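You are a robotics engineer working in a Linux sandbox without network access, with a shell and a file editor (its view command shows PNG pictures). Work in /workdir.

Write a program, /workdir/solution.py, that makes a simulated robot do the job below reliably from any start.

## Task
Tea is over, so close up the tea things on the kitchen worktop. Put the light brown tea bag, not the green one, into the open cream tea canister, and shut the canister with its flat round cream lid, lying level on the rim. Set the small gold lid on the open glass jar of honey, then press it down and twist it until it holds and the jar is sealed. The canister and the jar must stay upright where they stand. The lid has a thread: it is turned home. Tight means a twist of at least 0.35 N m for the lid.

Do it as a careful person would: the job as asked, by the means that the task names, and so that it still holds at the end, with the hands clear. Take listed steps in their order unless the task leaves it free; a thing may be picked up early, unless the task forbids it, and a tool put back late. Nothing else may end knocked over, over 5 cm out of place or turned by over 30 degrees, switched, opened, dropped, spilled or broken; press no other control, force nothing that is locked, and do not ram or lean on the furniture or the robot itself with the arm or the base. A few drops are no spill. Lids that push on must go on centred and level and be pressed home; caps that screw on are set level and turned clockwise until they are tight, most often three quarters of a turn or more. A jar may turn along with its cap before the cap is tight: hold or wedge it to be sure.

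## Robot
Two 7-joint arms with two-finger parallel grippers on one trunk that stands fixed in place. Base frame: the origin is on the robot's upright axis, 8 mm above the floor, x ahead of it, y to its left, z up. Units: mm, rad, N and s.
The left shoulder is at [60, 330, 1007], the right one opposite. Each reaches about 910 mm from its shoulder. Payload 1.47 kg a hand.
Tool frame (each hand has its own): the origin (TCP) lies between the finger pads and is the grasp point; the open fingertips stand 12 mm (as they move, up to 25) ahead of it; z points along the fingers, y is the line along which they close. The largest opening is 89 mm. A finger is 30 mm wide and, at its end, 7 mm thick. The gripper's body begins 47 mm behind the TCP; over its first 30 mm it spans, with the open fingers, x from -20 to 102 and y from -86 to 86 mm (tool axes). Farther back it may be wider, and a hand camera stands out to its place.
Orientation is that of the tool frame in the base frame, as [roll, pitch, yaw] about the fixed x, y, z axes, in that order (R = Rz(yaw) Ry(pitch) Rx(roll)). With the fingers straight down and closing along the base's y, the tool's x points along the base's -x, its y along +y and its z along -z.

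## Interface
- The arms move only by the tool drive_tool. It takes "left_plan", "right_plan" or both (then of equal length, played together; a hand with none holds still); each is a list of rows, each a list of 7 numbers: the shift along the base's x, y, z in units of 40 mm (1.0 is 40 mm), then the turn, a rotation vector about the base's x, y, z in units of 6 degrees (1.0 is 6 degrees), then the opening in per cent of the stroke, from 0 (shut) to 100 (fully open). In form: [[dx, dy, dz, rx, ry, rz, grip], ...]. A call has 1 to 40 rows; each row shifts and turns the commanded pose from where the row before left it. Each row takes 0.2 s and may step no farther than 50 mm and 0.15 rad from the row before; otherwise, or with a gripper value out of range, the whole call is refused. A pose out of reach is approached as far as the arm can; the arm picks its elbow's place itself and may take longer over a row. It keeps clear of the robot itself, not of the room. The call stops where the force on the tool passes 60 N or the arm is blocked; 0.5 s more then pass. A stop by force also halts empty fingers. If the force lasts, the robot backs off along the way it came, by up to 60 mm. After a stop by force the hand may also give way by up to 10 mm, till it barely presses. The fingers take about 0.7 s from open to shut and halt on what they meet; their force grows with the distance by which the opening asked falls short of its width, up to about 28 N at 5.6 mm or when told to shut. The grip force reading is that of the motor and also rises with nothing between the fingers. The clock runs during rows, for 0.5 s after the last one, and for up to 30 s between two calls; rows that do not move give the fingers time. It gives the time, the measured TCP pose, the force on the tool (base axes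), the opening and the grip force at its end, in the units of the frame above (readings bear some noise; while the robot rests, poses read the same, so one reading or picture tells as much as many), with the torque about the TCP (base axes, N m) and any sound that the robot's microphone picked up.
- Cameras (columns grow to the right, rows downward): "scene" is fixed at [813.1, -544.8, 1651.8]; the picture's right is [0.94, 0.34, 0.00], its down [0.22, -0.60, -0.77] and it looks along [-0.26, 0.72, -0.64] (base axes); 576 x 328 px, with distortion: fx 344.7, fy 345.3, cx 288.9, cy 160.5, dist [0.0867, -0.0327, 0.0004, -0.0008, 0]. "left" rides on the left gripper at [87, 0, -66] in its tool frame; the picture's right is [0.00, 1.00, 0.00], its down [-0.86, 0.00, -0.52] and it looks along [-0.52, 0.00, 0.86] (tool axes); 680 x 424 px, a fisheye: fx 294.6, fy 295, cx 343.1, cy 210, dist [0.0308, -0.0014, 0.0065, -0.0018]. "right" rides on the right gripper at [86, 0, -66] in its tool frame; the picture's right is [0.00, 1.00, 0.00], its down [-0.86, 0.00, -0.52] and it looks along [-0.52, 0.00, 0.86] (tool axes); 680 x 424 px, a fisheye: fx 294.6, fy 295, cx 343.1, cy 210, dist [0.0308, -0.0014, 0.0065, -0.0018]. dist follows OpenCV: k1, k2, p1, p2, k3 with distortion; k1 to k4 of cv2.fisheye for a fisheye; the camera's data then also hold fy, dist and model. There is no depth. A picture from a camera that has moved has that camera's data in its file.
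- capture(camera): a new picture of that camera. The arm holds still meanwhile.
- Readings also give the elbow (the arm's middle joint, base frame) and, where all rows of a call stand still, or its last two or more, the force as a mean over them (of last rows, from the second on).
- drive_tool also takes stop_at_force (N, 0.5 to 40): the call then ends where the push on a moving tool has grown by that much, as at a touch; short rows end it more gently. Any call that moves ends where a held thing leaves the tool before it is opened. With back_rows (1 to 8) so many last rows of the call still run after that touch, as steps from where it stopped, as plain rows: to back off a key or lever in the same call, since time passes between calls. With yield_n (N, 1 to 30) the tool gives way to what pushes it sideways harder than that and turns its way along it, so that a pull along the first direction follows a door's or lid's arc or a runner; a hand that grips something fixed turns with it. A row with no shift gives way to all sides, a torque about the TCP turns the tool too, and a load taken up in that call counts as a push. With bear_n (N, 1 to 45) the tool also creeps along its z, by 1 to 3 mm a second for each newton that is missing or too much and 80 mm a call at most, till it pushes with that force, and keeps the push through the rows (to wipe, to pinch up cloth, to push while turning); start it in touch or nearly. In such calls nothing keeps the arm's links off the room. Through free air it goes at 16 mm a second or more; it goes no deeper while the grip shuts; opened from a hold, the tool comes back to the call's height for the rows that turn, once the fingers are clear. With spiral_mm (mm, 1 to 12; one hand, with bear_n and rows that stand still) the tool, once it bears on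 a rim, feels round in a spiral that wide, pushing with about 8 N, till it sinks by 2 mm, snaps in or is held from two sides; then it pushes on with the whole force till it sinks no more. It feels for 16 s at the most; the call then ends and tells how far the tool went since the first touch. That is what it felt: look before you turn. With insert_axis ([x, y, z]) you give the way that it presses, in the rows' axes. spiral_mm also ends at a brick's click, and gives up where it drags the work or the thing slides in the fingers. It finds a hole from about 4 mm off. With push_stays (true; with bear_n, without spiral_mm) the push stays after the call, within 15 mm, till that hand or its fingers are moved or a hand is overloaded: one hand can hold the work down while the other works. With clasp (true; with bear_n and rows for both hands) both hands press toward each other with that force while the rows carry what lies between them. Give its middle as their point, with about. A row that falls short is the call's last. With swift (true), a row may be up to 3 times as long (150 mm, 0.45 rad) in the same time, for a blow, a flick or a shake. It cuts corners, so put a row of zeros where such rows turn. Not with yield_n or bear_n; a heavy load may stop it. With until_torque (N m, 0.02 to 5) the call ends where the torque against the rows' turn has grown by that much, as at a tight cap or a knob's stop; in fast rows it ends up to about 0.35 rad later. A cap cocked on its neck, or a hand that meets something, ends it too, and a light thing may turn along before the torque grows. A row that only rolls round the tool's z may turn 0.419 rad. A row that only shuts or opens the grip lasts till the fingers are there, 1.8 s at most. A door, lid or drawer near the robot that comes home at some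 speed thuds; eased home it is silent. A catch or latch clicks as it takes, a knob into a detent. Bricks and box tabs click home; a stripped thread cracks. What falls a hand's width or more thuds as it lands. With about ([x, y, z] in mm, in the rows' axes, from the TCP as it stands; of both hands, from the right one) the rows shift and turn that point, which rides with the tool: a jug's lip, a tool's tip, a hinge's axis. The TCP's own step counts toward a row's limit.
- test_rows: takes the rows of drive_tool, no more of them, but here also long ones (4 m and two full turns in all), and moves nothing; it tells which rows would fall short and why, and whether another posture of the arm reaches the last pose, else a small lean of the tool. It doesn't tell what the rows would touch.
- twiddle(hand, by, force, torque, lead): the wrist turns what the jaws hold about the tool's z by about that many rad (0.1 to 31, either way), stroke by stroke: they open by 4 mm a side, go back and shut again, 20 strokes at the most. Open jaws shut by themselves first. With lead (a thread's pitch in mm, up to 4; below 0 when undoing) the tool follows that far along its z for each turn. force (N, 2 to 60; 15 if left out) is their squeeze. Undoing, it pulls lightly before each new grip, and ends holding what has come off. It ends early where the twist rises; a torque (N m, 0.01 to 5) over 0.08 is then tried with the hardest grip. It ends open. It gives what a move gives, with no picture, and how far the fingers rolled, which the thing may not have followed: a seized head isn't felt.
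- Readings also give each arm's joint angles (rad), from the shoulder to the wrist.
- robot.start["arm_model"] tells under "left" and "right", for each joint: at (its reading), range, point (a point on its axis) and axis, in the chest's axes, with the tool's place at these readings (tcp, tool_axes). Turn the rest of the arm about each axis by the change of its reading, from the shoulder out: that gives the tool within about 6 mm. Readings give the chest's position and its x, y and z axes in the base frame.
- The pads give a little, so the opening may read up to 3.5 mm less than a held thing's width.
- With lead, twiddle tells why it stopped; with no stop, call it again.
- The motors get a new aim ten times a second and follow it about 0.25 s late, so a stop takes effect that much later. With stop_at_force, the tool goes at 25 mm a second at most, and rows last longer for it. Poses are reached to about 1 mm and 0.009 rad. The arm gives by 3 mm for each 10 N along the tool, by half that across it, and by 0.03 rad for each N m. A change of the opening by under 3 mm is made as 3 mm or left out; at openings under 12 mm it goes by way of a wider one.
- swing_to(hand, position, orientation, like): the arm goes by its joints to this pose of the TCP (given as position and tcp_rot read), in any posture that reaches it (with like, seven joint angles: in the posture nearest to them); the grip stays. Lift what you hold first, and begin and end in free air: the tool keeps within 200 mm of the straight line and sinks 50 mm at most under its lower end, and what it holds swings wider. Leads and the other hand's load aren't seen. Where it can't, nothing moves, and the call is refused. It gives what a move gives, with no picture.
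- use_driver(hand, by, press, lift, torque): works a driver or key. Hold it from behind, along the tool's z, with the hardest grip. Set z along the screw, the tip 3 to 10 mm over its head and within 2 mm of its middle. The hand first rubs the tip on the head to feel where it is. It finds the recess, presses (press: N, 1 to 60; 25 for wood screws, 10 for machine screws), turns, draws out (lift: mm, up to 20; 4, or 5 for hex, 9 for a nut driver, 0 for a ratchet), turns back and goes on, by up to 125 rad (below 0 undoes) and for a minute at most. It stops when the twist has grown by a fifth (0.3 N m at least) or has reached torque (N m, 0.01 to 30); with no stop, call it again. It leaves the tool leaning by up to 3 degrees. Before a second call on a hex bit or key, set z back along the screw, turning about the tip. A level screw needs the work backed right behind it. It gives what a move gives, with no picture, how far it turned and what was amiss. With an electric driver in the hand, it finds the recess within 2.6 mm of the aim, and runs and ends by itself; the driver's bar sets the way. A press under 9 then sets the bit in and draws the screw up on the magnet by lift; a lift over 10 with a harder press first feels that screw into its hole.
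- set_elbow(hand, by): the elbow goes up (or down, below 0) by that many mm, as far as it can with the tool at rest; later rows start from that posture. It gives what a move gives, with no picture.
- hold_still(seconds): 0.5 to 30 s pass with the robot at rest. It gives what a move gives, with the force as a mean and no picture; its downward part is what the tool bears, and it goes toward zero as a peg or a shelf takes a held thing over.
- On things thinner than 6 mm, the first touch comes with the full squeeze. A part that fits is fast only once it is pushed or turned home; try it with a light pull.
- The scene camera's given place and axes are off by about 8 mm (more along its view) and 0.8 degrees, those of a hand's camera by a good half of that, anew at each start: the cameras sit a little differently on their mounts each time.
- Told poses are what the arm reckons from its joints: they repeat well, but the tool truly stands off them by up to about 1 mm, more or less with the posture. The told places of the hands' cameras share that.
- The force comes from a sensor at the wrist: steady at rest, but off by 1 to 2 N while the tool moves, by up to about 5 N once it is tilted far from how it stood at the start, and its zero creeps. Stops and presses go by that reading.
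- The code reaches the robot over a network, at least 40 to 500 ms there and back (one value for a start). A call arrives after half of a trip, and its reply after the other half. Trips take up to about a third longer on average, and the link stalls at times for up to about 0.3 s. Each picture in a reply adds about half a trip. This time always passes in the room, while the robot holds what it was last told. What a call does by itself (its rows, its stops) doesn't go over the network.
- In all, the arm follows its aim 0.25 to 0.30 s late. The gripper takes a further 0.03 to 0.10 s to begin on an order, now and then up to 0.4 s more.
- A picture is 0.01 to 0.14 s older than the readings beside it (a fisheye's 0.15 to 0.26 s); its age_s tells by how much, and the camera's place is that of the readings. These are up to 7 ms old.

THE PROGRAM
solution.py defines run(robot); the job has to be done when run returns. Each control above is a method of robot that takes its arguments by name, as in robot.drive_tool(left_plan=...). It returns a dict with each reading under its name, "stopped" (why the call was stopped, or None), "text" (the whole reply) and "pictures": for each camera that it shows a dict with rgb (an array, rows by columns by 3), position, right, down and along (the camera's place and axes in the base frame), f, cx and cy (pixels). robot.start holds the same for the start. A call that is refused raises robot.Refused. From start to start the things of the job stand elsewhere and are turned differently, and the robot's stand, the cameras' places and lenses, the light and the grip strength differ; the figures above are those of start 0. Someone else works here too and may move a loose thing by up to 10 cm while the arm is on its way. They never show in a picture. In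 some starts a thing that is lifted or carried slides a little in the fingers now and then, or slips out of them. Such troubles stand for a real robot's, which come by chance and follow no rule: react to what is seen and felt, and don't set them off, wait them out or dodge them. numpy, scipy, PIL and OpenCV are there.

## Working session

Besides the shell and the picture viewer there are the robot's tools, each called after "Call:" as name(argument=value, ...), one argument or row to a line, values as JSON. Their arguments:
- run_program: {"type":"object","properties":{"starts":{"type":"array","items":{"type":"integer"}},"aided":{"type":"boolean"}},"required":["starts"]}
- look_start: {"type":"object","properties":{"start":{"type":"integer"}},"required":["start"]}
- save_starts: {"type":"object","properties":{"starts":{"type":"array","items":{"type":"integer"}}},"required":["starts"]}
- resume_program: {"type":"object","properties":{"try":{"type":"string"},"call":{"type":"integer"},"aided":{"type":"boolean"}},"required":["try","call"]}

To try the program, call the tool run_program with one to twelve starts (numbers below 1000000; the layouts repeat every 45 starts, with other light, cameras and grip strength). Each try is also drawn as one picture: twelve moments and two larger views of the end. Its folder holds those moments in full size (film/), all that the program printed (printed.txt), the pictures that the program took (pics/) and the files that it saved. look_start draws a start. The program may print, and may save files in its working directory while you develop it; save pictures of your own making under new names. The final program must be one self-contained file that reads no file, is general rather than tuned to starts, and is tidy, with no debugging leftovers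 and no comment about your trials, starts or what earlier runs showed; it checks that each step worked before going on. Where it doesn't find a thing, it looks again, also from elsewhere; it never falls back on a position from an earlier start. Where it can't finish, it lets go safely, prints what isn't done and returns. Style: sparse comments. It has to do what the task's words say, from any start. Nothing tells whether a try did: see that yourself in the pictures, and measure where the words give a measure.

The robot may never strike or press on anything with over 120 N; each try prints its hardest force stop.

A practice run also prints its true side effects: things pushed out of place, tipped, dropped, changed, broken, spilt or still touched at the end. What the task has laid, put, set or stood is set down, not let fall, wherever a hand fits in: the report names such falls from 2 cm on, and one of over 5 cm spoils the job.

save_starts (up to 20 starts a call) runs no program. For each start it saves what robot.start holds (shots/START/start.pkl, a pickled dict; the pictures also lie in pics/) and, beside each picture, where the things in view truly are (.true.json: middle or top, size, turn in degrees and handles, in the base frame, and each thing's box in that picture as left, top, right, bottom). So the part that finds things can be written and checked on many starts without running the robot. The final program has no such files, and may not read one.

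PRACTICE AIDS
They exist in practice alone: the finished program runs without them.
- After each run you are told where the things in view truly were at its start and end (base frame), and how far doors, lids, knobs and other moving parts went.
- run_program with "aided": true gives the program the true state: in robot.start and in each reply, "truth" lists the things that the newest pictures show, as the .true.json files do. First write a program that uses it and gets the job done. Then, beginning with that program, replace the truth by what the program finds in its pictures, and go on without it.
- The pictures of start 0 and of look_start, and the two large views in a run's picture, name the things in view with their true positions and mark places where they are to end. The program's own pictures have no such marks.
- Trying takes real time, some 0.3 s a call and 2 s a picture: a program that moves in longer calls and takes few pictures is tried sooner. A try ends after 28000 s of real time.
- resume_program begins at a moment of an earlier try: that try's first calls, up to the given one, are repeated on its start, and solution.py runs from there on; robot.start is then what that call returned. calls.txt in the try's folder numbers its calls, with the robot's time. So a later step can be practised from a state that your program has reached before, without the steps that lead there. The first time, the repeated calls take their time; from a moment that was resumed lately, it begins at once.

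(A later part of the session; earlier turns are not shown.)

```bash
cd /workdir; ls; ls dev; wc -l dev/vision.py dev/motion.py dev/job.py dev/debug.py; cat dev/build.sh; cat dev/x1.py
```

```text
dev
pics
runs
shots
solution.py
start0
build.sh
c2.py
callno.py
cam.py
common.py
crops.py
data.py
debug.py
exp_jar2.py
job.py
job_old.py
job_v24.py
lg.py
lib0.py
lst.py
mont.py
motion.py
mounts.pkl
mounts2.pkl
mounts_true.pkl
o.png
reach.py
show.sh
sol.py
summ.py
t.py
t_detect.py
t_finger.py
t_plan.py
v0.py
vision.py
vision_old.py
x1.py
x2.py
x3.py
  314 dev/vision.py
  149 dev/motion.py
  570 dev/job.py
   63 dev/debug.py
 1096 total
cd /workdir/dev; if [ "$1" = final ]; then cat vision.py motion.py job.py > ../solution.py; else cat vision.py motion.py job.py debug.py $1 > ../solution.py; fi; cat vision.py motion.py job.py > sol.py; python3 -c "import sol"
cd /workdir; python3 -c "import solution" && echo built; python3 -m pyflakes dev/sol.py 2>/dev/null

def _run(robot):
    job = Job(robot); arm = job.arms[1]; arm.mount = np.zeros(6)
    arm.shot()
    for al, hB, d in ((28, 73, 10), (28, 73, 12), (28, 73, 13.5), (28, 73, 15)):
        jar = _true(JAR); F = spin(arm.heading(jar)); y0 = _T[_N[JAR]]['yaw']
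        tool = spin(-al, F[:, 0]) @ attitude(arm.heading(jar), 0)
        B, A = np.array([-d, np.sqrt(34 ** 2 - d * d), hB]), np.array([-d, -np.sqrt(28.7 ** 2 - d * d), 115])
        w = (F @ (A - B)) @ tool[:, 1]
        tcp = jar + F @ B - tool @ (15, -w / 2, fingertip(w))
        arm.grip = min(89, w + 12)
        arm.move(tcp + 55 * UP, tool); arm.move(tcp, tool, exact=True, step=8); free = arm.force
        arm.jaws(w + 3); out = []
        for arm.grip, sink, turn in ((w - 8, 6, 0), (w - 15, 8, 0), (w - 20, 5, 10)):
            arm.drive(-sink * UP, -turn * UP, jar + F @ B, step=2, rate=1, rest=3); arm.shot()
            out.append('o%.1f G%.0f P%.0f d%.1f T%.2f t%d y%d |' % (arm.opening - w, arm.squeeze, (arm.force - free)[2], (_true(CAP) - arm.tcp) @ arm.tool[:, 0] - 15, arm.twist(jar + F @ B), _T[_N[JAR]]['tilt'], (_T[_N[CAP]]['yaw'] - _T[_N[JAR]]['yaw']) % 360))
            if arm.squeeze < 3: break
        arm.unload(free); arm.jaws(min(89, w + 14)); arm.move(arm.tcp + 55 * UP, step=10); arm.shot()
        print(d, *out, (_true(JAR) - jar) @ F)
```

```bash
cd /workdir; cat dev/motion.py; cat dev/debug.py
```

```text
# ---------------------------------------------------------------- moving

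def attitude(heading, lean, roll=0):
    """Tool axes with the fingers down, leant out along the heading; at roll 0 the camera is on the far side."""
    return spin(heading) @ spin(-lean, (0, 1, 0)) @ np.diag([1.0, -1.0, -1.0]) @ spin(roll)


def facing(tool):
    """Level axes whose x is the heading of the fingers."""
    return spin(np.degrees(np.arctan2(tool[1, 2], tool[0, 2])))


def lean_of(tool):
    return np.degrees(np.arccos(-tool[2, 2]))


def turn_between(axes, others):
    return Rotation.from_matrix(others @ axes.T).as_rotvec(degrees=True)


def hand_spheres(tcp, tool, opening):
    """Centres and radii of spheres that cover a hand with its camera."""
    y, z = opening / 2, fingertip(opening)
    rods = [((x, y + 3.5, z - 4), (x, y + 3.5, z - 38), 4.5, 5) for x in (-12, 0, 12)]
    rods += [((x, y + 11, z - 46), (x, 20, -76), 8, 4) for x in (-9, 9)]
    rods += [((0, y + 7, z - 16), (0, y + 9, z - 42), 8, 3), ((0, y + 28, z - 64), (0, 40, -90), 15, 4),
             ((0, 10, -66), (0, 33, -66), 20, 2), ((0, 15, -108), (0, 12, -163), 40, 3),
             ((-40, 12, -100), (-40, 12, -105), 22, 1), ((0, 0, -190), (0, 0, -265), 44, 4),
             ((90, 0, -82), (90, 0, -82), 18, 1), ((75, 0, -92), (45, 0, -113), 13, 3)]
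    centres = np.vstack([np.linspace(a, b, n) for a, b, _, n in rods])
    radii = np.concatenate([[radius] * n for _, _, radius, n in rods])
    return tcp + np.vstack([centres, centres * (1, -1, 1)]) @ tool.T, np.tile(radii, 2)


def gap_between(a, b):
    return (cdist(a[0], b[0]) - a[1][:, None] - b[1]).min()


def gap_to_tube(spheres, foot, outer, height, inner=0):
    centres, radii = spheres
    out = np.maximum(apart(centres, foot) - outer, inner - apart(centres, foot))
    return (np.hypot(out.clip(0), (centres[:, 2] - foot[2] - height).clip(0)) - radii).min()


class Arm:
    def __init__(self, robot, side):
        self.robot, self.side, self.mount = robot, side, None
        self.shoulder = np.array([60.0, 330.0 if side == "left" else -330.0, 1007.0])
        self.read(robot.start)
        self.grip = self.opening

    def read(self, reply):
        value = {key[len(self.side) + 1:]: reply[key] for key in reply if key.startswith(self.side)}
        self.tcp = np.array(value["position"], float)
        self.tool = Rotation.from_euler("xyz", value["tcp_rot"]).as_matrix()
        self.force = np.array(value.get("mean force", value["ft_force"]), float)
        self.torque = np.array(value["ft_torque"], float)
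        self.opening, self.squeeze = value["opening"], value["gripper_force"]

    def heading(self, point):
        return np.degrees(np.arctan2(*(point - self.shoulder)[1::-1]))

    def slack(self, tcp, tool):
        """How much farther the arm could stretch at this pose."""
        reach = tcp - 247 * tool[:, 2] - self.shoulder
        along = reach @ tool[:, 2]
        return 648 - np.hypot(along, np.sqrt(reach @ reach - along ** 2) - 76)

    def drive(self, shift=ZERO, turn=ZERO, about=None, step=40, rate=8, rest=0, **options):
        """Shifts the tool and turns it about a point, by step mm and rate degrees a row. Returns why it stopped."""
        lever = ZERO if about is None else self.tcp - about
        count = int(np.ceil(np.clip(max(np.linalg.norm(shift) / step, np.linalg.norm(turn) / rate), 1, 40 - rest)))
        path = np.array([shift * f + spin(f, turn) @ lever for f in np.linspace(0, 1, count + 1)])
        rows = np.zeros((count + rest, 7))
        rows[:count, :3], rows[:count, 3:6], rows[:, 6] = np.diff(path, axis=0) / 40, turn / count / 6, self.grip / 0.89
        reply = self.robot.drive_tool(**{self.side + "_plan": rows.clip(None, 100).tolist()}, **options)
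        self.read(reply)
        return reply["stopped"] or ""

    def move(self, tcp, tool=None, exact=False, **options):
        """Goes straight to a pose through free air."""
        tool = self.tool if tool is None else tool
        for _ in range(4):
            stopped = self.drive(tcp - self.tcp, turn_between(self.tool, tool), rest=1, **options)
            if stopped and "left the tool" not in stopped:
                raise Trouble(f"the {self.side} arm was stopped: {stopped}")
            if np.linalg.norm(tcp - self.tcp) < (0.7 if exact else 3):
                return
        if np.linalg.norm(tcp - self.tcp) > 3:
            raise Trouble(f"the {self.side} arm does not reach")

    def travel(self, tcp, tool, height, **options):
        """Goes to a pose, crossing over at no less than this height."""
        if self.tcp[2] < height - 10:
            self.move(self.tcp * FLAT + height * UP, **options)
        if tcp[2] < height - 10:
            self.move(tcp * FLAT + height * UP, tool, **options)
        self.move(tcp, tool, **options)

    def jaws(self, opening):
        self.grip = opening
        self.drive(rest=2)
        return self.opening

    def touch(self, depth, force=2.5):
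        """Sinks until it is stopped twice at one height, by depth at the most. Returns whether it was."""
        lowest, stopped_at = self.tcp[2] - depth, np.inf
        for _ in range(6):
            if "force" in self.drive((lowest - self.tcp[2]) * UP, step=0.7, stop_at_force=force):
                if self.tcp[2] > stopped_at - 1:
                    return True
                stopped_at = self.tcp[2]
            elif self.tcp[2] < lowest + 2:
                break
        return stopped_at < lowest + 3

    def press(self, force, free):
        """Pushes straight down with this force; free is the force read with no contact."""
        for _ in range(14):
            strain = self.force - free - force * UP
            if strain[2] > -2 or "limit" in self.drive((strain / 2).clip(-7, 7), step=3, rest=2):
                return

    def unload(self, free):
        for _ in range(10):
            if self.force[2] - free[2] < 6:
                return
            self.drive(((self.force - free) * (0.5, 0.5, 0.7)).clip(-10, 10), step=5, rest=2)

    def twist(self, axis):
        """The torque on the tool about the upright through a point, anticlockwise from above."""
        return (self.torque + np.cross((self.tcp - axis) / 1000, self.force))[2]

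    def shot(self):
        return self.robot.capture(camera=self.side)["pictures"][self.side], self.tcp, self.tool, self.opening

    def look(self):
        return View(*self.shot(), self.mount)

    def lookout(self, heading=0):
        """A pose high over the worktop, clear of all that stands on it."""
        return self.shoulder + 450 * ahead(heading) + 210 * UP, attitude(heading, 50)

    def unfold(self, heading):
        tcp, tool = self.lookout(heading)
        self.read(self.robot.swing_to(hand=self.side, position=tcp.tolist(), like=[0, 0, 0, 1.4, 0, 0.6, 0],
                                      orientation=Rotation.from_matrix(tool).as_euler("xyz").tolist()))


# ======== development hooks
import pickle, sys, traceback
np.set_printoptions(precision=1, suppress=True, linewidth=220)
_N = {BAG: 'breakfast tea bag', CANISTER: 'tea canister', LID: 'tea canister lid', JAR: 'clover honey jar', CAP: 'lid'}
_T, _L, _S = {}, [], []
def _log(*a): _L.append(' '.join(str(x) for x in a))
def _true(name):
    t = _T.get(_N[name])
    return np.array(t['centre']) - SIZE[name][1] / 2 * UP if t else np.full(3, np.nan)
def _where(): return '<'.join(f'{f.name}' for f in traceback.extract_stack()[::-1] if f.name[0] not in '_<' and f.filename == traceback.extract_stack()[-1].filename)[:48]
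_drive, _run, _note, _still, _refine, _tilted, _chk = Arm.drive, run, Job.note, Job.still_there, refine, fit_tilted, Job.check_hold
def _d(self, *a, **k):
    p = self.tcp; r = _drive(self, *a, **k)
    _log(self.side[0], _where(), 'p', self.tcp, 'd', self.tcp - p, 'F', self.force, 'Tz %.2f' % self.torque[2], 'op', self.opening, 'G', self.squeeze, 'q', self.q, r[28:70]); return r
_read = Arm.read
def _r(self, reply): _read(self, reply); self.q = np.array(reply[self.side + '_joint angles'])
def _shot(self):
    r = self.robot.capture(camera=self.side)
    for t in r.get('truth', []): _T[t['name']] = t
    c = dict(r['pictures'][self.side]); c.pop('rgb')
    _S.append(dict(tag=_where(), side=self.side, p=self.tcp, R=self.tool, opening=self.opening, cam=c, truth=dict(_T), mount=self.mount, foot=dict(_J[0].foot)))
    _log('SHOT', len(_S) - 1, *[f"{n}:{_T[_N[n]]['centre']}/{_T[_N[n]]['yaw']}/{_T[_N[n]]['tilt']}" for n in _N if _N[n] in _T])
    return r['pictures'][self.side], self.tcp, self.tool, self.opening
def _n(self, views, name, *a):
    r = _note(self, views, name, *a); _log('NOTE', name, r, self.foot.get(name), 'err', self.foot[name] - _true(name) if r else ''); return r
def _ref(*a):
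    r = _refine(*a); _last[:] = r[2]; return r
def _til(*a):
    r = _tilted(*a); _last.append(r[2]); return r
def _s(self, name, view):
    r = _still(self, name, view); _log('STILL', name, r, ['%.2f' % s for s in _last], 'err', self.foot[name] - _true(name)); return r
def _c(self, arm, name, view):
    _last.clear(); h = self.held; _chk(self, arm, name, view); r = self.held; ax = arm.tool @ r[1]
    _log('HELD', name, r[0], 'from', h[0], 'share %.2f' % max(_last), 'tilt %.1f' % np.degrees(np.arcsin(-ax[2, 0])), _T.get(_N[name], {}).get('tilt'), 'err', (arm.tcp + arm.tool @ r[0] + SIZE[name][1] / 2 * (ax[:, 2] - UP) - _true(name)) @ facing(arm.tool))
def _wrap(name, show):
    f = getattr(Job, name)
    def g(self, *a):
        r = f(self, *a); _log('CALL', name, show(self, a, r)); return r
    setattr(Job, name, g)
_wrap('feel_lid', lambda s, a, r: np.array(r[0]))
_wrap('plan_hold', lambda s, a, r: r and (r[0] - s.foot[JAR], np.array(r[2]), a[0].side))
_wrap('look_into_canister', lambda s, a, r: s.empty_hue is not None and '%.3f' % np.ptp(np.percentile(r - s.empty_hue, (20, 92))))
_wrap('release', lambda s, a, r: [(a[0].tcp - s.over(a[0], v, 0, 0, 0)[0]) @ facing(a[0].tool) for v in (JAR,) if apart(a[0].tcp, s.foot[v]) < 50])
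for _k in 'tea_bag_is_in cream_lid_is_on cream_lid_is_home gold_lid_is_on jar_is_sealed'.split(): _wrap(_k, lambda s, a, r: r)
_wrap('make_stroke', lambda s, a, r: '%.0f:%.0f' % (s.turned, 100 * r))
_wrap('wring', lambda s, a, r: '%s:%.0f' % (a[1], 100 * r))
_wrap('sight_jar', lambda s, a, r: (r - _true(JAR), _last))
_init, _J, _last = Job.__init__, [], []
def _in(self, robot): _init(self, robot); _J[:] = [self]
Arm.drive, Arm.read, Arm.shot, Job.note, Job.still_there, refine, fit_tilted, Job.check_hold, Job.__init__ = _d, _r, _shot, _n, _s, _ref, _til, _c, _in
_print = print
def print(*a): _print(*a); _log('PRINT', *a)
def run(robot):
    try:
        _run(robot)
    except Exception:
        print(traceback.format_exc()[-900:])
    finally:
        open('log.txt', 'w').write('\n'.join(_L)); pickle.dump(_S, open('meta.pkl', 'wb'))
    for a in _J[0].arms:
        a.move(a.shoulder + [400, 0, 250], attitude(0, 30)); a.move(a.shoulder + [280, 0, 250], attitude(0, -15))
```

```bash
cd /workdir; sed -n 1,420p dev/job.py
```

```text
# ---------------------------------------------------------------- the job

TIGHT, FIRM = 0.35, 0.44  # N m: the twist that the gold lid needs, and that which it is given
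LID_SEAT, CAP_SEAT = 127, 101  # height of a lid's foot over its vessel's when it is home
LID_PITCH, LID_DROOP, DIP = 36.5, 13, 9

# How a held thing can shift: its pivot, the spread of its shifts and tilts, and guesses (forward, across, up, droop).
PLAY_IN_HAND = {
    BAG: ((0, 0, 4), (3, 0.3, 0.3, 0.1, 0.5), ((0, -7, 7), (0,), (0,), (0,))),
    LID: ((-44, 0, 8), (0.7, 3, 0.5, 0.5, 3), ((0,), (0, -8, 8), (0,), (0, -7, 7))),
    CAP: ((0, 0, 8), (2, 0.2, 2, 0.1, 0.3), ((0, -5, 5), (0,), (0, -4, 4, 8), (0,))),
}


def pinch_pose(point, heading, lean, opening):
    """The pose whose pads close on the upright through a point, with the fingers' lowest corner at its height."""
    tool, inset = attitude(heading, lean), min(13, 0.45 * lean)
    return point - tool @ (-inset, 0, fingertip(opening)) + (16 - inset) * np.sin(np.radians(lean)) * UP, tool


def flange_pose(point, tool, opening):
    """The pose that has the lower fingertip's pad at a point, for jaws that close up and down."""
    return point - tool @ (0, -np.sign(tool[2, 1]) * opening / 2, fingertip(opening)), tool


class Job:
    def __init__(self, robot):
        self.arms = [Arm(robot, "left"), Arm(robot, "right")]
        self.troubles = Trouble, robot.Refused
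        self.foot, self.yaw, self.views = {}, {}, {}
        self.level = self.arms[0].shoulder[2]
        self.held = None  # the held thing's foot and axes in the tool frame
        self.taken_from = {}  # for an arm that holds something: its pose and opening at the pick
        self.empty_hue, self.high_side, self.turned, self.twist = None, None, 0, 0

    @property
    def crossing(self):
        return self.level + 210

    def arm_for(self, *names):
        """The arm nearer to these things; the other makes way."""
        arm, other = sorted(self.arms, key=lambda arm: max(apart(self.foot[name], arm.shoulder) for name in names))
        self.withdraw(other)
        return arm

    def withdraw(self, arm):
        if np.linalg.norm(arm.tcp - arm.lookout()[0]) > 5:
            arm.travel(*arm.lookout(), self.crossing)

    def accomplish(self, step, worked):
        for _ in range(4):
            self.guarded(step)
            if self.guarded(worked):
                return True
        return False

    def guarded(self, action):
        try:
            return action()
        except self.troubles as trouble:
            print("Trouble:", trouble)
            self.let_go()

    def let_go(self):
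        """Sets down what is held where it was taken, and takes the hands away."""
        for arm in self.arms:
            with suppress(*self.troubles):
                if arm in self.taken_from:
                    tcp, tool, opening = self.taken_from[arm]
                    arm.travel(tcp + 35 * UP, tool, self.crossing, step=15)
                    arm.touch(34, 5)
                    self.release(arm, opening)
                    arm.drive(-25 * arm.tool[:, 2], step=5)
            with suppress(*self.troubles):
                self.withdraw(arm)

    def release(self, arm, opening):
        arm.jaws(opening)
        del self.taken_from[arm]

    # ---- finding things

    def find_things(self):
        pairs = []
        for arm in self.arms:
            arm.unfold(15)
            shots = []
            for heading, arm.grip in ((15, 89), (-15, 89), (0, 40)):
                arm.move(*arm.lookout(heading))
                shots.append(arm.shot())
            arm.mount = calibrate(shots)
            pairs.append([View(*shot, arm.mount) for shot in shots[:2]])
        self.level = worktop_height(pairs) + 1
        self.survey([CANISTER, LID, BAG, JAR, CAP], sum(pairs, []))
        self.level = np.median([foot[2] for foot in self.foot.values()])

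    def survey(self, names, views):
        """Finds things anywhere in reach, looking from more and more places."""
        for heading, arm in product((0, -40, -20, -65, 35), self.arms[::-1]):
            names = [name for name in names if not (views and self.note(views, name, (600, 0, self.level), 750))]
            if not names:
                return
            arm.travel(*arm.lookout(max(heading, -40) if arm.side == "left" else heading), self.crossing)
            views = views + [arm.look()]
            arm.move(*arm.lookout())
        raise Trouble("cannot find the " + " and the ".join(names))

    def note(self, views, name, centre, reach):
        """Records where the pictures show a thing. Returns whether they do."""
        if name == BAG and reach > 300:
            if CANISTER not in self.foot or LID not in self.foot:
                return False
            found = [f for f in detect(views, BAG, self.foot[CANISTER], 300) if self.brownness(views, f[1]) > 0.02]
        else:
            found = detect(views, name, np.array(centre, float), reach)
        if name == BAG:
            found.sort(key=lambda f: -self.brownness(views, f[1]) if f[0] > 0.55 else 1)
        if found:
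            self.foot[name], self.yaw[name], self.views[name] = *found[0][1:], views
        return bool(found)

    def brownness(self, views, foot):
        """How much redder and darker than the cream lid a tea bag is; the green one is neither."""
        pairs = [(view.tint(foot + 6 * UP, 12), view.tint(self.foot[LID] + 26 * UP, 26)) for view in views]
        bag, lid = max(pairs, key=lambda pair: pair[0][2] * pair[1][2] - pair[0][1] - pair[1][1])
        return (bag[0] - lid[0]) @ (1, -1.3, 0)

    def views_of(self, arm, point, back=45, tool=None):
        """Two pictures from over a point, the last with the camera right above it."""
        heading, views = arm.heading(point), []
        if tool is None:
            arm.grip = 89
        for aside in (-70, 0):
            tcp = (point + spin(heading) @ (-back, aside, 0)) * FLAT + self.crossing * UP
            tools = [attitude(heading, lean) for lean in range(35, 71, 5)] if tool is None else [tool]
            while arm.slack(tcp, tools[-1]) < 10:
                tcp = tcp - 10 * ahead(heading)
            arm.travel(tcp, next(t for t in tools if arm.slack(tcp, t) >= 10), self.crossing)
            views.append(arm.look())
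        return views

    def find(self, arm, name, tool=None):
        """Locates a thing from close by. A hand that holds something keeps the given tool axes."""
        for back, reach in ((45, 130), (130, 300), (45, 130), (45, 130)):
            last = self.foot[name] * FLAT + self.level * UP
            if not self.note(self.views_of(arm, last, back, tool), name, last, reach):
                if reach == 300 and tool is None:
                    self.survey([name], [])
            elif tool is not None or reach == 130 and apart(last, self.foot[name]) < 110:
                return self.foot[name]
        raise Trouble(f"cannot find the {name}")

    def still_there(self, name, view):
        foot, yaw, shares = refine(self.views[name] + [view], name, self.foot[name], self.yaw[name])
        if shares[-1] < 0.8 * LEAST_SHARE[name] or apart(foot, self.foot[name]) > 3:
            return False
        self.foot[name], self.yaw[name] = foot, yaw
        return True

    # ---- choosing and making grips

    def room(self, arm, pose, opening, ignore):
        """The least of a pose's margins: to the things around it and to the end of the arm's reach."""
        spheres = hand_spheres(*pose, opening)
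        gaps = [gap_to_tube(spheres, foot, *SIZE[name]) for name, foot in self.foot.items() if name not in ignore]
        return min(arm.slack(*pose), arm.slack(pose[0] * FLAT + self.crossing * UP, pose[1]), *gaps)

    def least_lean(self, arm, point, start):
        """The steepest way, from start on, in which the fingers reach down to a point."""
        return next((lean for lean in range(start, 65, 2)
                     if self.room(arm, pinch_pose(point, arm.heading(point), lean, 50), 50, SIZE) > 10), 65)

    def reach_for(self, arm, name, opening, choose):
        """Brings the open hand just over the pose that choose() gives, starting over if the thing is moved."""
        for _ in range(4):
            self.find(arm, name)
            seen_at, (tcp, tool) = self.foot[name], choose()
            arm.grip = opening
            arm.travel(tcp + 45 * UP, tool, self.crossing)
            if self.still_there(name, arm.look()):
                tcp = tcp + self.foot[name] - seen_at
                if not arm.drive(tcp + 8 * UP - arm.tcp, step=5, stop_at_force=6):
                    arm.move(tcp + 6 * UP, tool, exact=True)
                    if self.still_there(name, arm.look()):
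                        return tcp
        raise Trouble(f"cannot get at the {name}")

    def pick(self, arm, name, opening, squeeze, headings, leans):
        """Takes a flat thing by its sides and lifts it."""
        def choose():
            own = arm.heading(self.foot[name])
            poses = [(pinch_pose(self.foot[name], h, lean, opening), 0.05 * abs(h - own) + 0.1 * lean)
                     for h in headings() for lean in leans if abs(h - own) < 80]
            return max(poses, key=lambda p: min(self.room(arm, p[0], opening, [name]), 15) - p[1] / 4)[0]

        tcp = self.reach_for(arm, name, opening, choose)
        if not arm.touch(22):
            raise Trouble(f"found no ground beside the {name}")
        foot = self.foot[name] + (arm.tcp - tcp) * UP
        arm.drive(2.8 * UP)
        self.taken_from[arm] = arm.tcp, arm.tool, opening
        arm.jaws(squeeze)
        self.held = (foot - arm.tcp) @ arm.tool * (1, 0, 1), arm.tool.T @ facing(arm.tool)
        arm.move(arm.tcp + 30 * UP, step=8)

    def pinch_lid(self, arm):
        """The cream lid is wider than the jaws open, so they take its flange from above and below."""
        def choose():
            foot, own, options = self.foot[LID], arm.heading(self.foot[LID]), []
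            for turn, roll in product(range(-70, 71, 10), (-90, 90)):
                way = ahead(own + turn)
                tcp, tool = flange_pose(foot - 60 * way + 5.8 * UP, attitude(own + turn, 90 - LID_PITCH, roll), 28)
                room = min(*(self.room(arm, (tcp + d * way, tool), 28, [LID]) for d in (0, 30)),
                           apart(foot + 16 * way, self.foot[CANISTER]) - 94)
                options.append((min(room, 15) - 0.03 * abs(turn) - 0.001 * roll, tcp, tool))
            return max(options, key=lambda option: option[0])[1:]

        tcp = self.reach_for(arm, LID, 28, choose)
        way, across = facing(arm.tool)[:, 0], (self.foot[LID] - arm.tcp) @ arm.tool[:, 0]
        if not arm.touch(8.5, 2):
            arm.move(tcp + 0.5 * UP, exact=True)
        arm.drive(20 * way, step=3, stop_at_force=12)
        if not 13 < arm.jaws(0) < 25:
            arm.jaws(28)
            arm.drive(-20 * way, step=5)
            raise Trouble("the jaws missed the cream lid")
        self.taken_from[arm] = arm.tcp, arm.tool, 28
        arm.move(arm.tcp + 30 * UP + 9 * way, step=2)
        arm.move(arm.tcp * FLAT + self.crossing * UP, step=15)
        axes = facing(arm.tool) @ spin(LID_DROOP, (0, 1, 0))
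        foot = axes @ (44, 0, -8) + across * arm.tool[:, 0] - flange_pose(ZERO, arm.tool, arm.opening)[0]
        self.held = foot @ arm.tool, arm.tool.T @ axes
        self.check_hold(arm, LID, arm.look())

    # ---- carrying

    def check_hold(self, arm, name, view):
        """Updates from a picture how the held thing sits in the fingers."""
        if arm.opening < 8:
            del self.taken_from[arm]
            raise Trouble(f"the {name} slipped out of the fingers")
        pivot, spread, guesses = PLAY_IN_HAND[name]
        foot, axes = arm.tcp + arm.tool @ self.held[0], arm.tool @ self.held[1]
        about, fits = foot + axes @ pivot, []
        for *shift, droop in product(*guesses):
            turn, shift = spin(droop, axes[:, 1]), axes @ shift
            guess = about + shift + turn @ (foot - about)
            fits.append(fit_tilted([view], name, guess, turn @ axes, about + shift, spread))
        foot, axes, share = max(fits, key=lambda f: f[2] - 0.006 * np.linalg.norm(f[0] - foot))
        if share > 0.5:
            self.held = (foot - arm.tcp) @ arm.tool, arm.tool.T @ axes

    def over(self, arm, vessel, forward, height, tilt):
        """The pose that has the held thing's foot at this place from a vessel's mouth, its far side tilted down."""
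        heading = arm.heading(self.foot[vessel])
        tool = spin(heading) @ spin(tilt, (0, 1, 0)) @ self.held[1].T
        return self.foot[vessel] + spin(heading) @ (forward, 0, SIZE[vessel][1] + height) - tool @ self.held[0], tool

    def bring(self, arm, name, vessel, *place):
        """Carries the held thing to a place over a vessel, until a picture from there confirms both."""
        found_again = False
        for _ in range(5):
            arm.travel(*self.over(arm, vessel, *place), self.crossing, step=18, rate=5)
            view, seen_at = arm.look(), self.foot[vessel]
            self.check_hold(arm, name, view)
            if not (self.still_there(vessel, view) or found_again):
                found_again = apart(self.find(arm, vessel, arm.tool), seen_at) < 3
            elif np.linalg.norm(self.over(arm, vessel, *place)[0] - arm.tcp) < 6:
                return
        raise Trouble(f"cannot get the {name} over the {vessel}")

    def ease_on(self, arm, vessel, forward, height, tilt):
        """Dips a tilted lid's far edge past the rim, draws it against the rim, which centres it, and rights it."""
        arm.move(*self.over(arm, vessel, forward, 22, DIP), step=15, rate=4)
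        arm.move(*self.over(arm, vessel, forward, 11, DIP), exact=True, step=6)
        arm.touch(11 - height, 3)
        axes = spin(arm.heading(self.foot[vessel]))
        arm.drive(axes @ (-1.5 * forward, 0, 0), step=1)
        far_edge = arm.tcp + arm.tool @ self.held[0] + axes @ (SIZE[vessel][0] - 6, 0, 0)
        arm.drive(turn=(tilt - DIP) * axes[:, 1], about=far_edge, rate=0.7, stop_at_force=3)

    def is_on(self, name, vessel, height):
        """Whether a lid is seen on its vessel."""
        seat = self.foot[vessel] + height * UP
        return self.note(self.views_of(self.arm_for(vessel), seat), name, seat, 24)

    def fingertips_on(self, arm, point):
        heading, lean = arm.heading(point), self.least_lean(arm, point + 30 * ahead(arm.heading(point)), 25)
        return pinch_pose(point + 2 * ahead(heading), heading, lean, 0)

    def push_down(self, arm, tcp, tool, force):
        """Presses with shut fingers at a pose and returns how far above it they came to rest."""
        arm.move(tcp + 16 * UP, tool)
        free = arm.force
        if not arm.touch(26, 3):
            raise Trouble("the fingers found no lid to press")
        arm.press(force, free)
        height = arm.tcp[2] - tcp[2]
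        arm.unload(free)
        arm.move(tcp + 16 * UP, tool)
        return height

    # ---- tea bag

    def put_in_tea_bag(self):
        arm = self.arm_for(BAG, CANISTER)
        if self.empty_hue is None:
            self.empty_hue = self.look_into_canister()
        self.pick(arm, BAG, 62, 38, lambda: self.yaw[BAG] + np.arange(-270, 181, 90), range(30, 61, 5))
        tilt = lean_of(arm.tool) - self.least_lean(arm, self.foot[CANISTER] + 135 * UP, 30)
        self.bring(arm, BAG, CANISTER, 0, 35, tilt)
        for height in range(-22, 30, 2):
            tcp, tool = self.over(arm, CANISTER, 0, height, tilt)
            if gap_to_tube(hand_spheres(tcp, tool, 49), self.foot[CANISTER], 49, 135, 44) > 5:
                break
        above = self.over(arm, CANISTER, 0, 30, tilt)
        arm.move(*above)
        arm.drive(tcp - arm.tcp, step=3, stop_at_force=3)
        self.release(arm, 49)
        arm.move(*above, step=8)
        arm.jaws(70)

    def look_into_canister(self):
        self.find(self.arm_for(BAG, CANISTER), CANISTER)
        return floor_hue(self.views[CANISTER][-1], self.foot[CANISTER])

    def tea_bag_is_in(self):
        if self.empty_hue is None or np.ptp(np.percentile(self.look_into_canister() - self.empty_hue, (20, 92))) < 0.05:
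            return False
        del self.foot[BAG]
        return True

    # ---- cream lid

    def lay_on_cream_lid(self):
        arm = self.arm_for(LID, CANISTER)
        self.pinch_lid(arm)
        self.bring(arm, LID, CANISTER, -3, 45, DIP)
        self.ease_on(arm, CANISTER, -3.5, 1.5, 3)
        arm.touch(8, 2)
        self.roll_off_rim(arm)

    def roll_off_rim(self, arm):
        """Tips the jaws as they open: the lower finger lies on the rim, and a plain pull would drag the canister."""
        (way, across, _), tool, opening = facing(arm.tool).T, arm.tool, arm.opening
        tip = arm.tcp - flange_pose(ZERO, tool, opening)[0]
        del self.taken_from[arm]
        for share in np.linspace(0, 1, 7)[1:]:
            arm.grip = opening + share * (44 - opening)
            tipped = spin(share * (lean_of(tool) - 35), across) @ tool
            arm.move(*flange_pose(tip - share ** 2 * (3 * way + 2 * UP), tipped, arm.grip), rate=3)
        arm.drive(-25 * way, step=4)

    def cream_lid_is_on(self):
        return self.is_on(LID, CANISTER, LID_SEAT + 3)

    def press_cream_lid(self):
        arm = self.arm_for(CANISTER)
        if self.high_side is not None:
            self.nudge_cream_lid(arm)
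        arm.jaws(0)
        tcp, tool = self.fingertips_on(arm, self.top_when_home(LID, CANISTER, LID_SEAT))
        arm.travel(tcp + 25 * UP, tool, self.crossing)
        self.push_down(arm, tcp, tool, 48)

    def nudge_cream_lid(self, arm):
        """Pushes a lid that hangs on the rim inward from its high side."""
        lid, way, self.high_side = self.foot[LID], self.high_side, None
        tcp, tool = self.fingertips_on(arm, lid * FLAT + 50 * way + (self.foot[CANISTER][2] + 140) * UP)
        while gap_to_tube(hand_spheres(tcp, tool, 0), lid, 49, 26) < 6:
            tcp = tcp + way
        arm.jaws(0)
        arm.travel(tcp, tool, self.crossing, step=10)
        arm.drive(-13 * way, step=1, stop_at_force=5)
        arm.move(tcp, step=5)
        if not self.cream_lid_is_on():
            raise Trouble("the cream lid is no longer on the canister")

    def top_when_home(self, name, vessel, seat):
        return self.foot[name] * FLAT + (self.foot[vessel][2] + seat + SIZE[name][1]) * UP

    def feel_lid(self, name, vessel, seat, force):
        """How far a lid stands proud of its seat at three spots, and the directions of these from its middle."""
        arm, top = self.arm_for(vessel), self.top_when_home(name, vessel, seat)
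        spots = np.array([ahead(arm.heading(top) + a) for a in (180, 60, -60)])
        tcp, tool = self.fingertips_on(arm, top)
        arm.jaws(0)
        arm.travel(tcp + 25 * UP, tool, self.crossing)
        return [self.push_down(arm, tcp + 0.55 * SIZE[name][0] * spot, tool, force) for spot in spots], spots

    def cream_lid_is_home(self):
        heights, spots = self.feel_lid(LID, CANISTER, LID_SEAT, 15)
        if np.ptp(heights) > 1.8:
            self.high_side = unit(heights @ spots)
        return np.ptp(heights) <= 1.8 and np.mean(heights) < 3

    # ---- gold lid

    def set_on_gold_lid(self):
        arm = self.arm_for(JAR, CAP)
        lean = self.least_lean(arm, self.find(arm, JAR) + 113 * UP, 15) + DIP
        self.pick(arm, CAP, 70, 0, lambda: range(-150, 151, 10), range(min(lean, 64), 65, 4))
        self.bring(arm, CAP, JAR, -65, 25, 0)
        if abs(arm.opening - 57) > 4:
            raise Trouble("the gold lid sits badly in the fingers")
        self.ease_on(arm, JAR, 3.5, -5, 0)
        arm.touch(12, 5)
        if arm.tcp[2] > self.over(arm, JAR, 0, -5, 0)[0][2]:
            arm.drive(rest=2, bear_n=8, spiral_mm=4, insert_axis=[0, 0, -1])
        if arm.tcp[2] > self.over(arm, JAR, 0, -4.5, 0)[0][2]:
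            raise Trouble("the gold lid does not go over the jar's neck")
        self.release(arm, 70)
        arm.move(arm.tcp + 30 * UP, step=8)

    def gold_lid_is_on(self):
        if not self.is_on(CAP, JAR, CAP_SEAT + 3):
            return False
        self.foot[JAR] = self.foot[CAP] * FLAT + self.foot[JAR] * UP
```

```bash
cd /workdir; sed -n 420,580p dev/job.py
```

```text
        self.foot[JAR] = self.foot[CAP] * FLAT + self.foot[JAR] * UP
        return True

    def best_stroke(self, arm, leans, holder):
        """The merit of the best clockwise stroke on the gold lid, with its lean and its headings, from and to."""
        def margin(heading, lean, lift):
            pose = pinch_pose(self.foot[JAR] + (CAP_SEAT + 3.5 + lift) * UP, heading, lean, 57)
            return min(self.room(arm, pose, 68, [JAR, CAP]), gap_between(hand_spheres(*pose, 68), holder), 22)

        own, best = arm.heading(self.foot[JAR]), (-999, None)
        headings = own + np.arange(75, -76, -5)
        for lean in leans:
            margins = [margin(heading, lean, 0) for heading in headings]
            for first, last in combinations(range(len(headings)), 2):
                start, end, least = headings[first], headings[last], min(margins[first:last + 1])
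                merit = start - end + least - 0.3 * abs(lean - 15) - 0.2 * abs((start + end) / 2 - own)
                if 4 <= last - first <= 11 and least > 7 and merit > best[0]:
                    if min(margin(start, lean, lift) for lift in (25, 50, 90)) > 7:
                        best = merit, (lean, start, end)
        return best

    def plan_hold(self, arm, other):
        """The other hand's pose on the jar and the stroke that stays clear of it; None if it cannot reach."""
        jar, best = self.foot[JAR], (-999, None)
        for turn, (height, lean) in product(range(-40, 41, 10), ((66, 73), (46, 69))):
            way, tool = ahead(other.heading(jar) + turn), attitude(other.heading(jar) + turn, lean)
            short = max(10, -other.slack(jar + height * UP, tool) / np.cos(np.radians(turn)))
            tcp = jar + height * UP - short * way
            if short < 37 and self.room(other, (tcp - 65 * way, tool), 89, [JAR, CAP]) > 15:
                merit, stroke = self.best_stroke(arm, range(5, 76, 10), hand_spheres(tcp, tool, 66))
                best = max(best, (merit - 0.3 * abs(turn) - 3 * short, (tcp, tool, stroke)), key=lambda b: b[0])
        return best[1]

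    def tighten_gold_lid(self):
        arm = self.arm_for(JAR)
        other = self.arms[arm is self.arms[0]]
        plan = self.plan_hold(arm, other)
        if plan is None:
            return self.tighten_one_handed(arm, other)
        tcp, tool, stroke = plan
        behind = tcp - 65 * facing(tool)[:, 0]
        self.withdraw(arm)
        other.grip = 89
        other.travel(behind, tool, self.crossing + 10, step=25)
        try:
            other.drive(tcp - other.tcp, step=5, stop_at_force=6)
            if abs(other.jaws(0) - 66) > 6:
                raise Trouble("the other hand missed the jar")
            self.screw(arm, stroke, 450, 8)
        finally:
            arm.travel(*arm.lookout(), self.crossing + 40)
            other.jaws(89)
            other.move(behind, tool, step=15)

    def screw(self, arm, stroke, angle, push):
        """Presses and turns the gold lid, stroke by stroke, until it is firm or has turned by this angle."""
        (lean, start, end), limit, arm.grip = stroke, self.turned + angle, 68
        arm.travel(*pinch_pose(self.foot[JAR] + 145 * UP, start, lean, 57), self.crossing + 40, step=25)
        axis = self.sight_jar(arm) + (CAP_SEAT + 3.5) * UP
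        tcp, tool = pinch_pose(axis, start, lean, 57)
        try:
            while self.turned < limit - 5 and self.twist < FIRM:
                arm.move(tcp, tool, exact=True, step=8)
                self.twist = max(self.twist, self.make_stroke(arm, axis, min(start - end, limit - self.turned), push))
                self.turned += max(5, turn_between(arm.tool, tool)[2])
                arm.move(arm.tcp * FLAT + tcp * UP, exact=True)
                arm.drive(turn=turn_between(arm.tool, tool) * UP, about=axis)
        finally:
            arm.jaws(68)
            arm.move(tcp, tool)
            arm.move(tcp + 40 * UP, step=10)

    def sight_jar(self, arm):
        """The jar's foot, from a close picture of the gold lid on it."""
        foot, _, shares = refine([arm.look()], CAP, self.foot[JAR] + (CAP_SEAT + 1.5) * UP, 0, 2)
        if shares[0] < 0.5:
            raise Trouble("the jar has moved")
        self.foot[CAP], self.foot[JAR] = foot, foot * FLAT + self.foot[JAR] * UP
        return self.foot[JAR]

    def make_stroke(self, arm, axis, angle, push):
        """One clockwise stroke, which goes on in small steps if it is stopped early. Returns the twist at its end."""
        tool, free, idle = arm.tool, arm.force, arm.twist(axis)
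        if abs(arm.jaws(0) - 57) > 4:
            raise Trouble("the fingers missed the gold lid")
        arm.press(push, free)
        arm.drive(ZERO, -angle * UP, axis, rate=1.5, until_torque=0.2)
        for _ in range(int(min(angle, 20) - turn_between(arm.tool, tool)[2])):
            strain = arm.force - arm.tool @ tool.T @ free - push * UP
            arm.drive((0.4 * strain).clip(-8, 8), -UP, axis, rest=2)
            if arm.twist(axis) - idle > FIRM + 0.08:
                break
        arm.drive(rest=2)
        loaded = arm.twist(axis)
        arm.unload(free)
        arm.jaws(68)
        return loaded - arm.twist(axis)

    def tighten_one_handed(self, arm, other):
        """Pressing keeps the jar still only while the lid runs down its thread, so the last twist is wrung on."""
        stroke = self.best_stroke(arm, [15], hand_spheres(other.tcp, other.tool, 89))[1]
        if stroke is None:
            raise Trouble("the jar stands too far off for one hand")
        self.screw(arm, stroke, max(290 - self.turned, 40), 16)
        for offset in (14, 16.5, 18.5):
            if self.twist < FIRM and self.gold_lid_is_on():
                self.twist = max(self.twist, self.wring(arm, offset))

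    def wring(self, arm, offset):
        """Shuts one finger on the lid and one on the jar, off their axis. Returns the twist between them."""
        axes = spin(arm.heading(self.foot[JAR]))
        tool = axes @ spin(-28, (1, 0, 0)) @ attitude(0, 0)
        on_jar = axes @ (-offset, np.sqrt(SIZE[JAR][0] ** 2 - offset ** 2), 76)
        on_lid = axes @ (-offset, -np.sqrt(SIZE[CAP][0] ** 2 - offset ** 2), 114)
        width = (on_lid - on_jar) @ tool[:, 1]
        place, arm.grip = on_jar - tool @ (15, -width / 2, fingertip(width)), width + 12
        arm.travel(self.foot[JAR] + place, tool, self.crossing, step=12)
        arm.move(self.sight_jar(arm) + place, tool, exact=True)
        arm.jaws(width + 3)
        for arm.grip, sink in ((width - 9, 4), (width - 17, 5)):
            if arm.opening > width - 6:
                arm.drive(-sink * UP, step=1.5, rest=3)
        held, twist = arm.opening > width - 6, arm.squeeze * offset / 1000
        arm.jaws(width + 14)
        arm.move(arm.tcp + 55 * UP, step=10)
        if not held:
            raise Trouble("the fingers slid off the gold lid")
        return twist

    def jar_is_sealed(self):
        if not self.gold_lid_is_on() or self.twist < TIGHT:
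            return False
        heights, _ = self.feel_lid(CAP, JAR, CAP_SEAT, 6)
        return np.ptp(heights) < 1.5 and np.mean(heights) < 3


def run(robot):
    job = Job(robot)
    steps = [("find the tea things", job.find_things, lambda: len(job.foot) == len(SIZE)),
             ("put the tea bag into the canister", job.put_in_tea_bag, job.tea_bag_is_in),
             ("lay the cream lid on the canister", job.lay_on_cream_lid, job.cream_lid_is_on),
             ("press the cream lid home", job.press_cream_lid, job.cream_lid_is_home),
             ("set the gold lid on the honey jar", job.set_on_gold_lid, job.gold_lid_is_on),
             ("screw the gold lid tight", job.tighten_gold_lid, job.jar_is_sealed)]
    while steps and job.accomplish(*steps[0][1:]):
        del steps[0]
    job.let_go()
    if steps:
        print("Not done:", "; ".join(step[0] for step in steps))
    else:
        print(f"Done. The gold lid took a twist of {job.twist:.2f} N m.")
```

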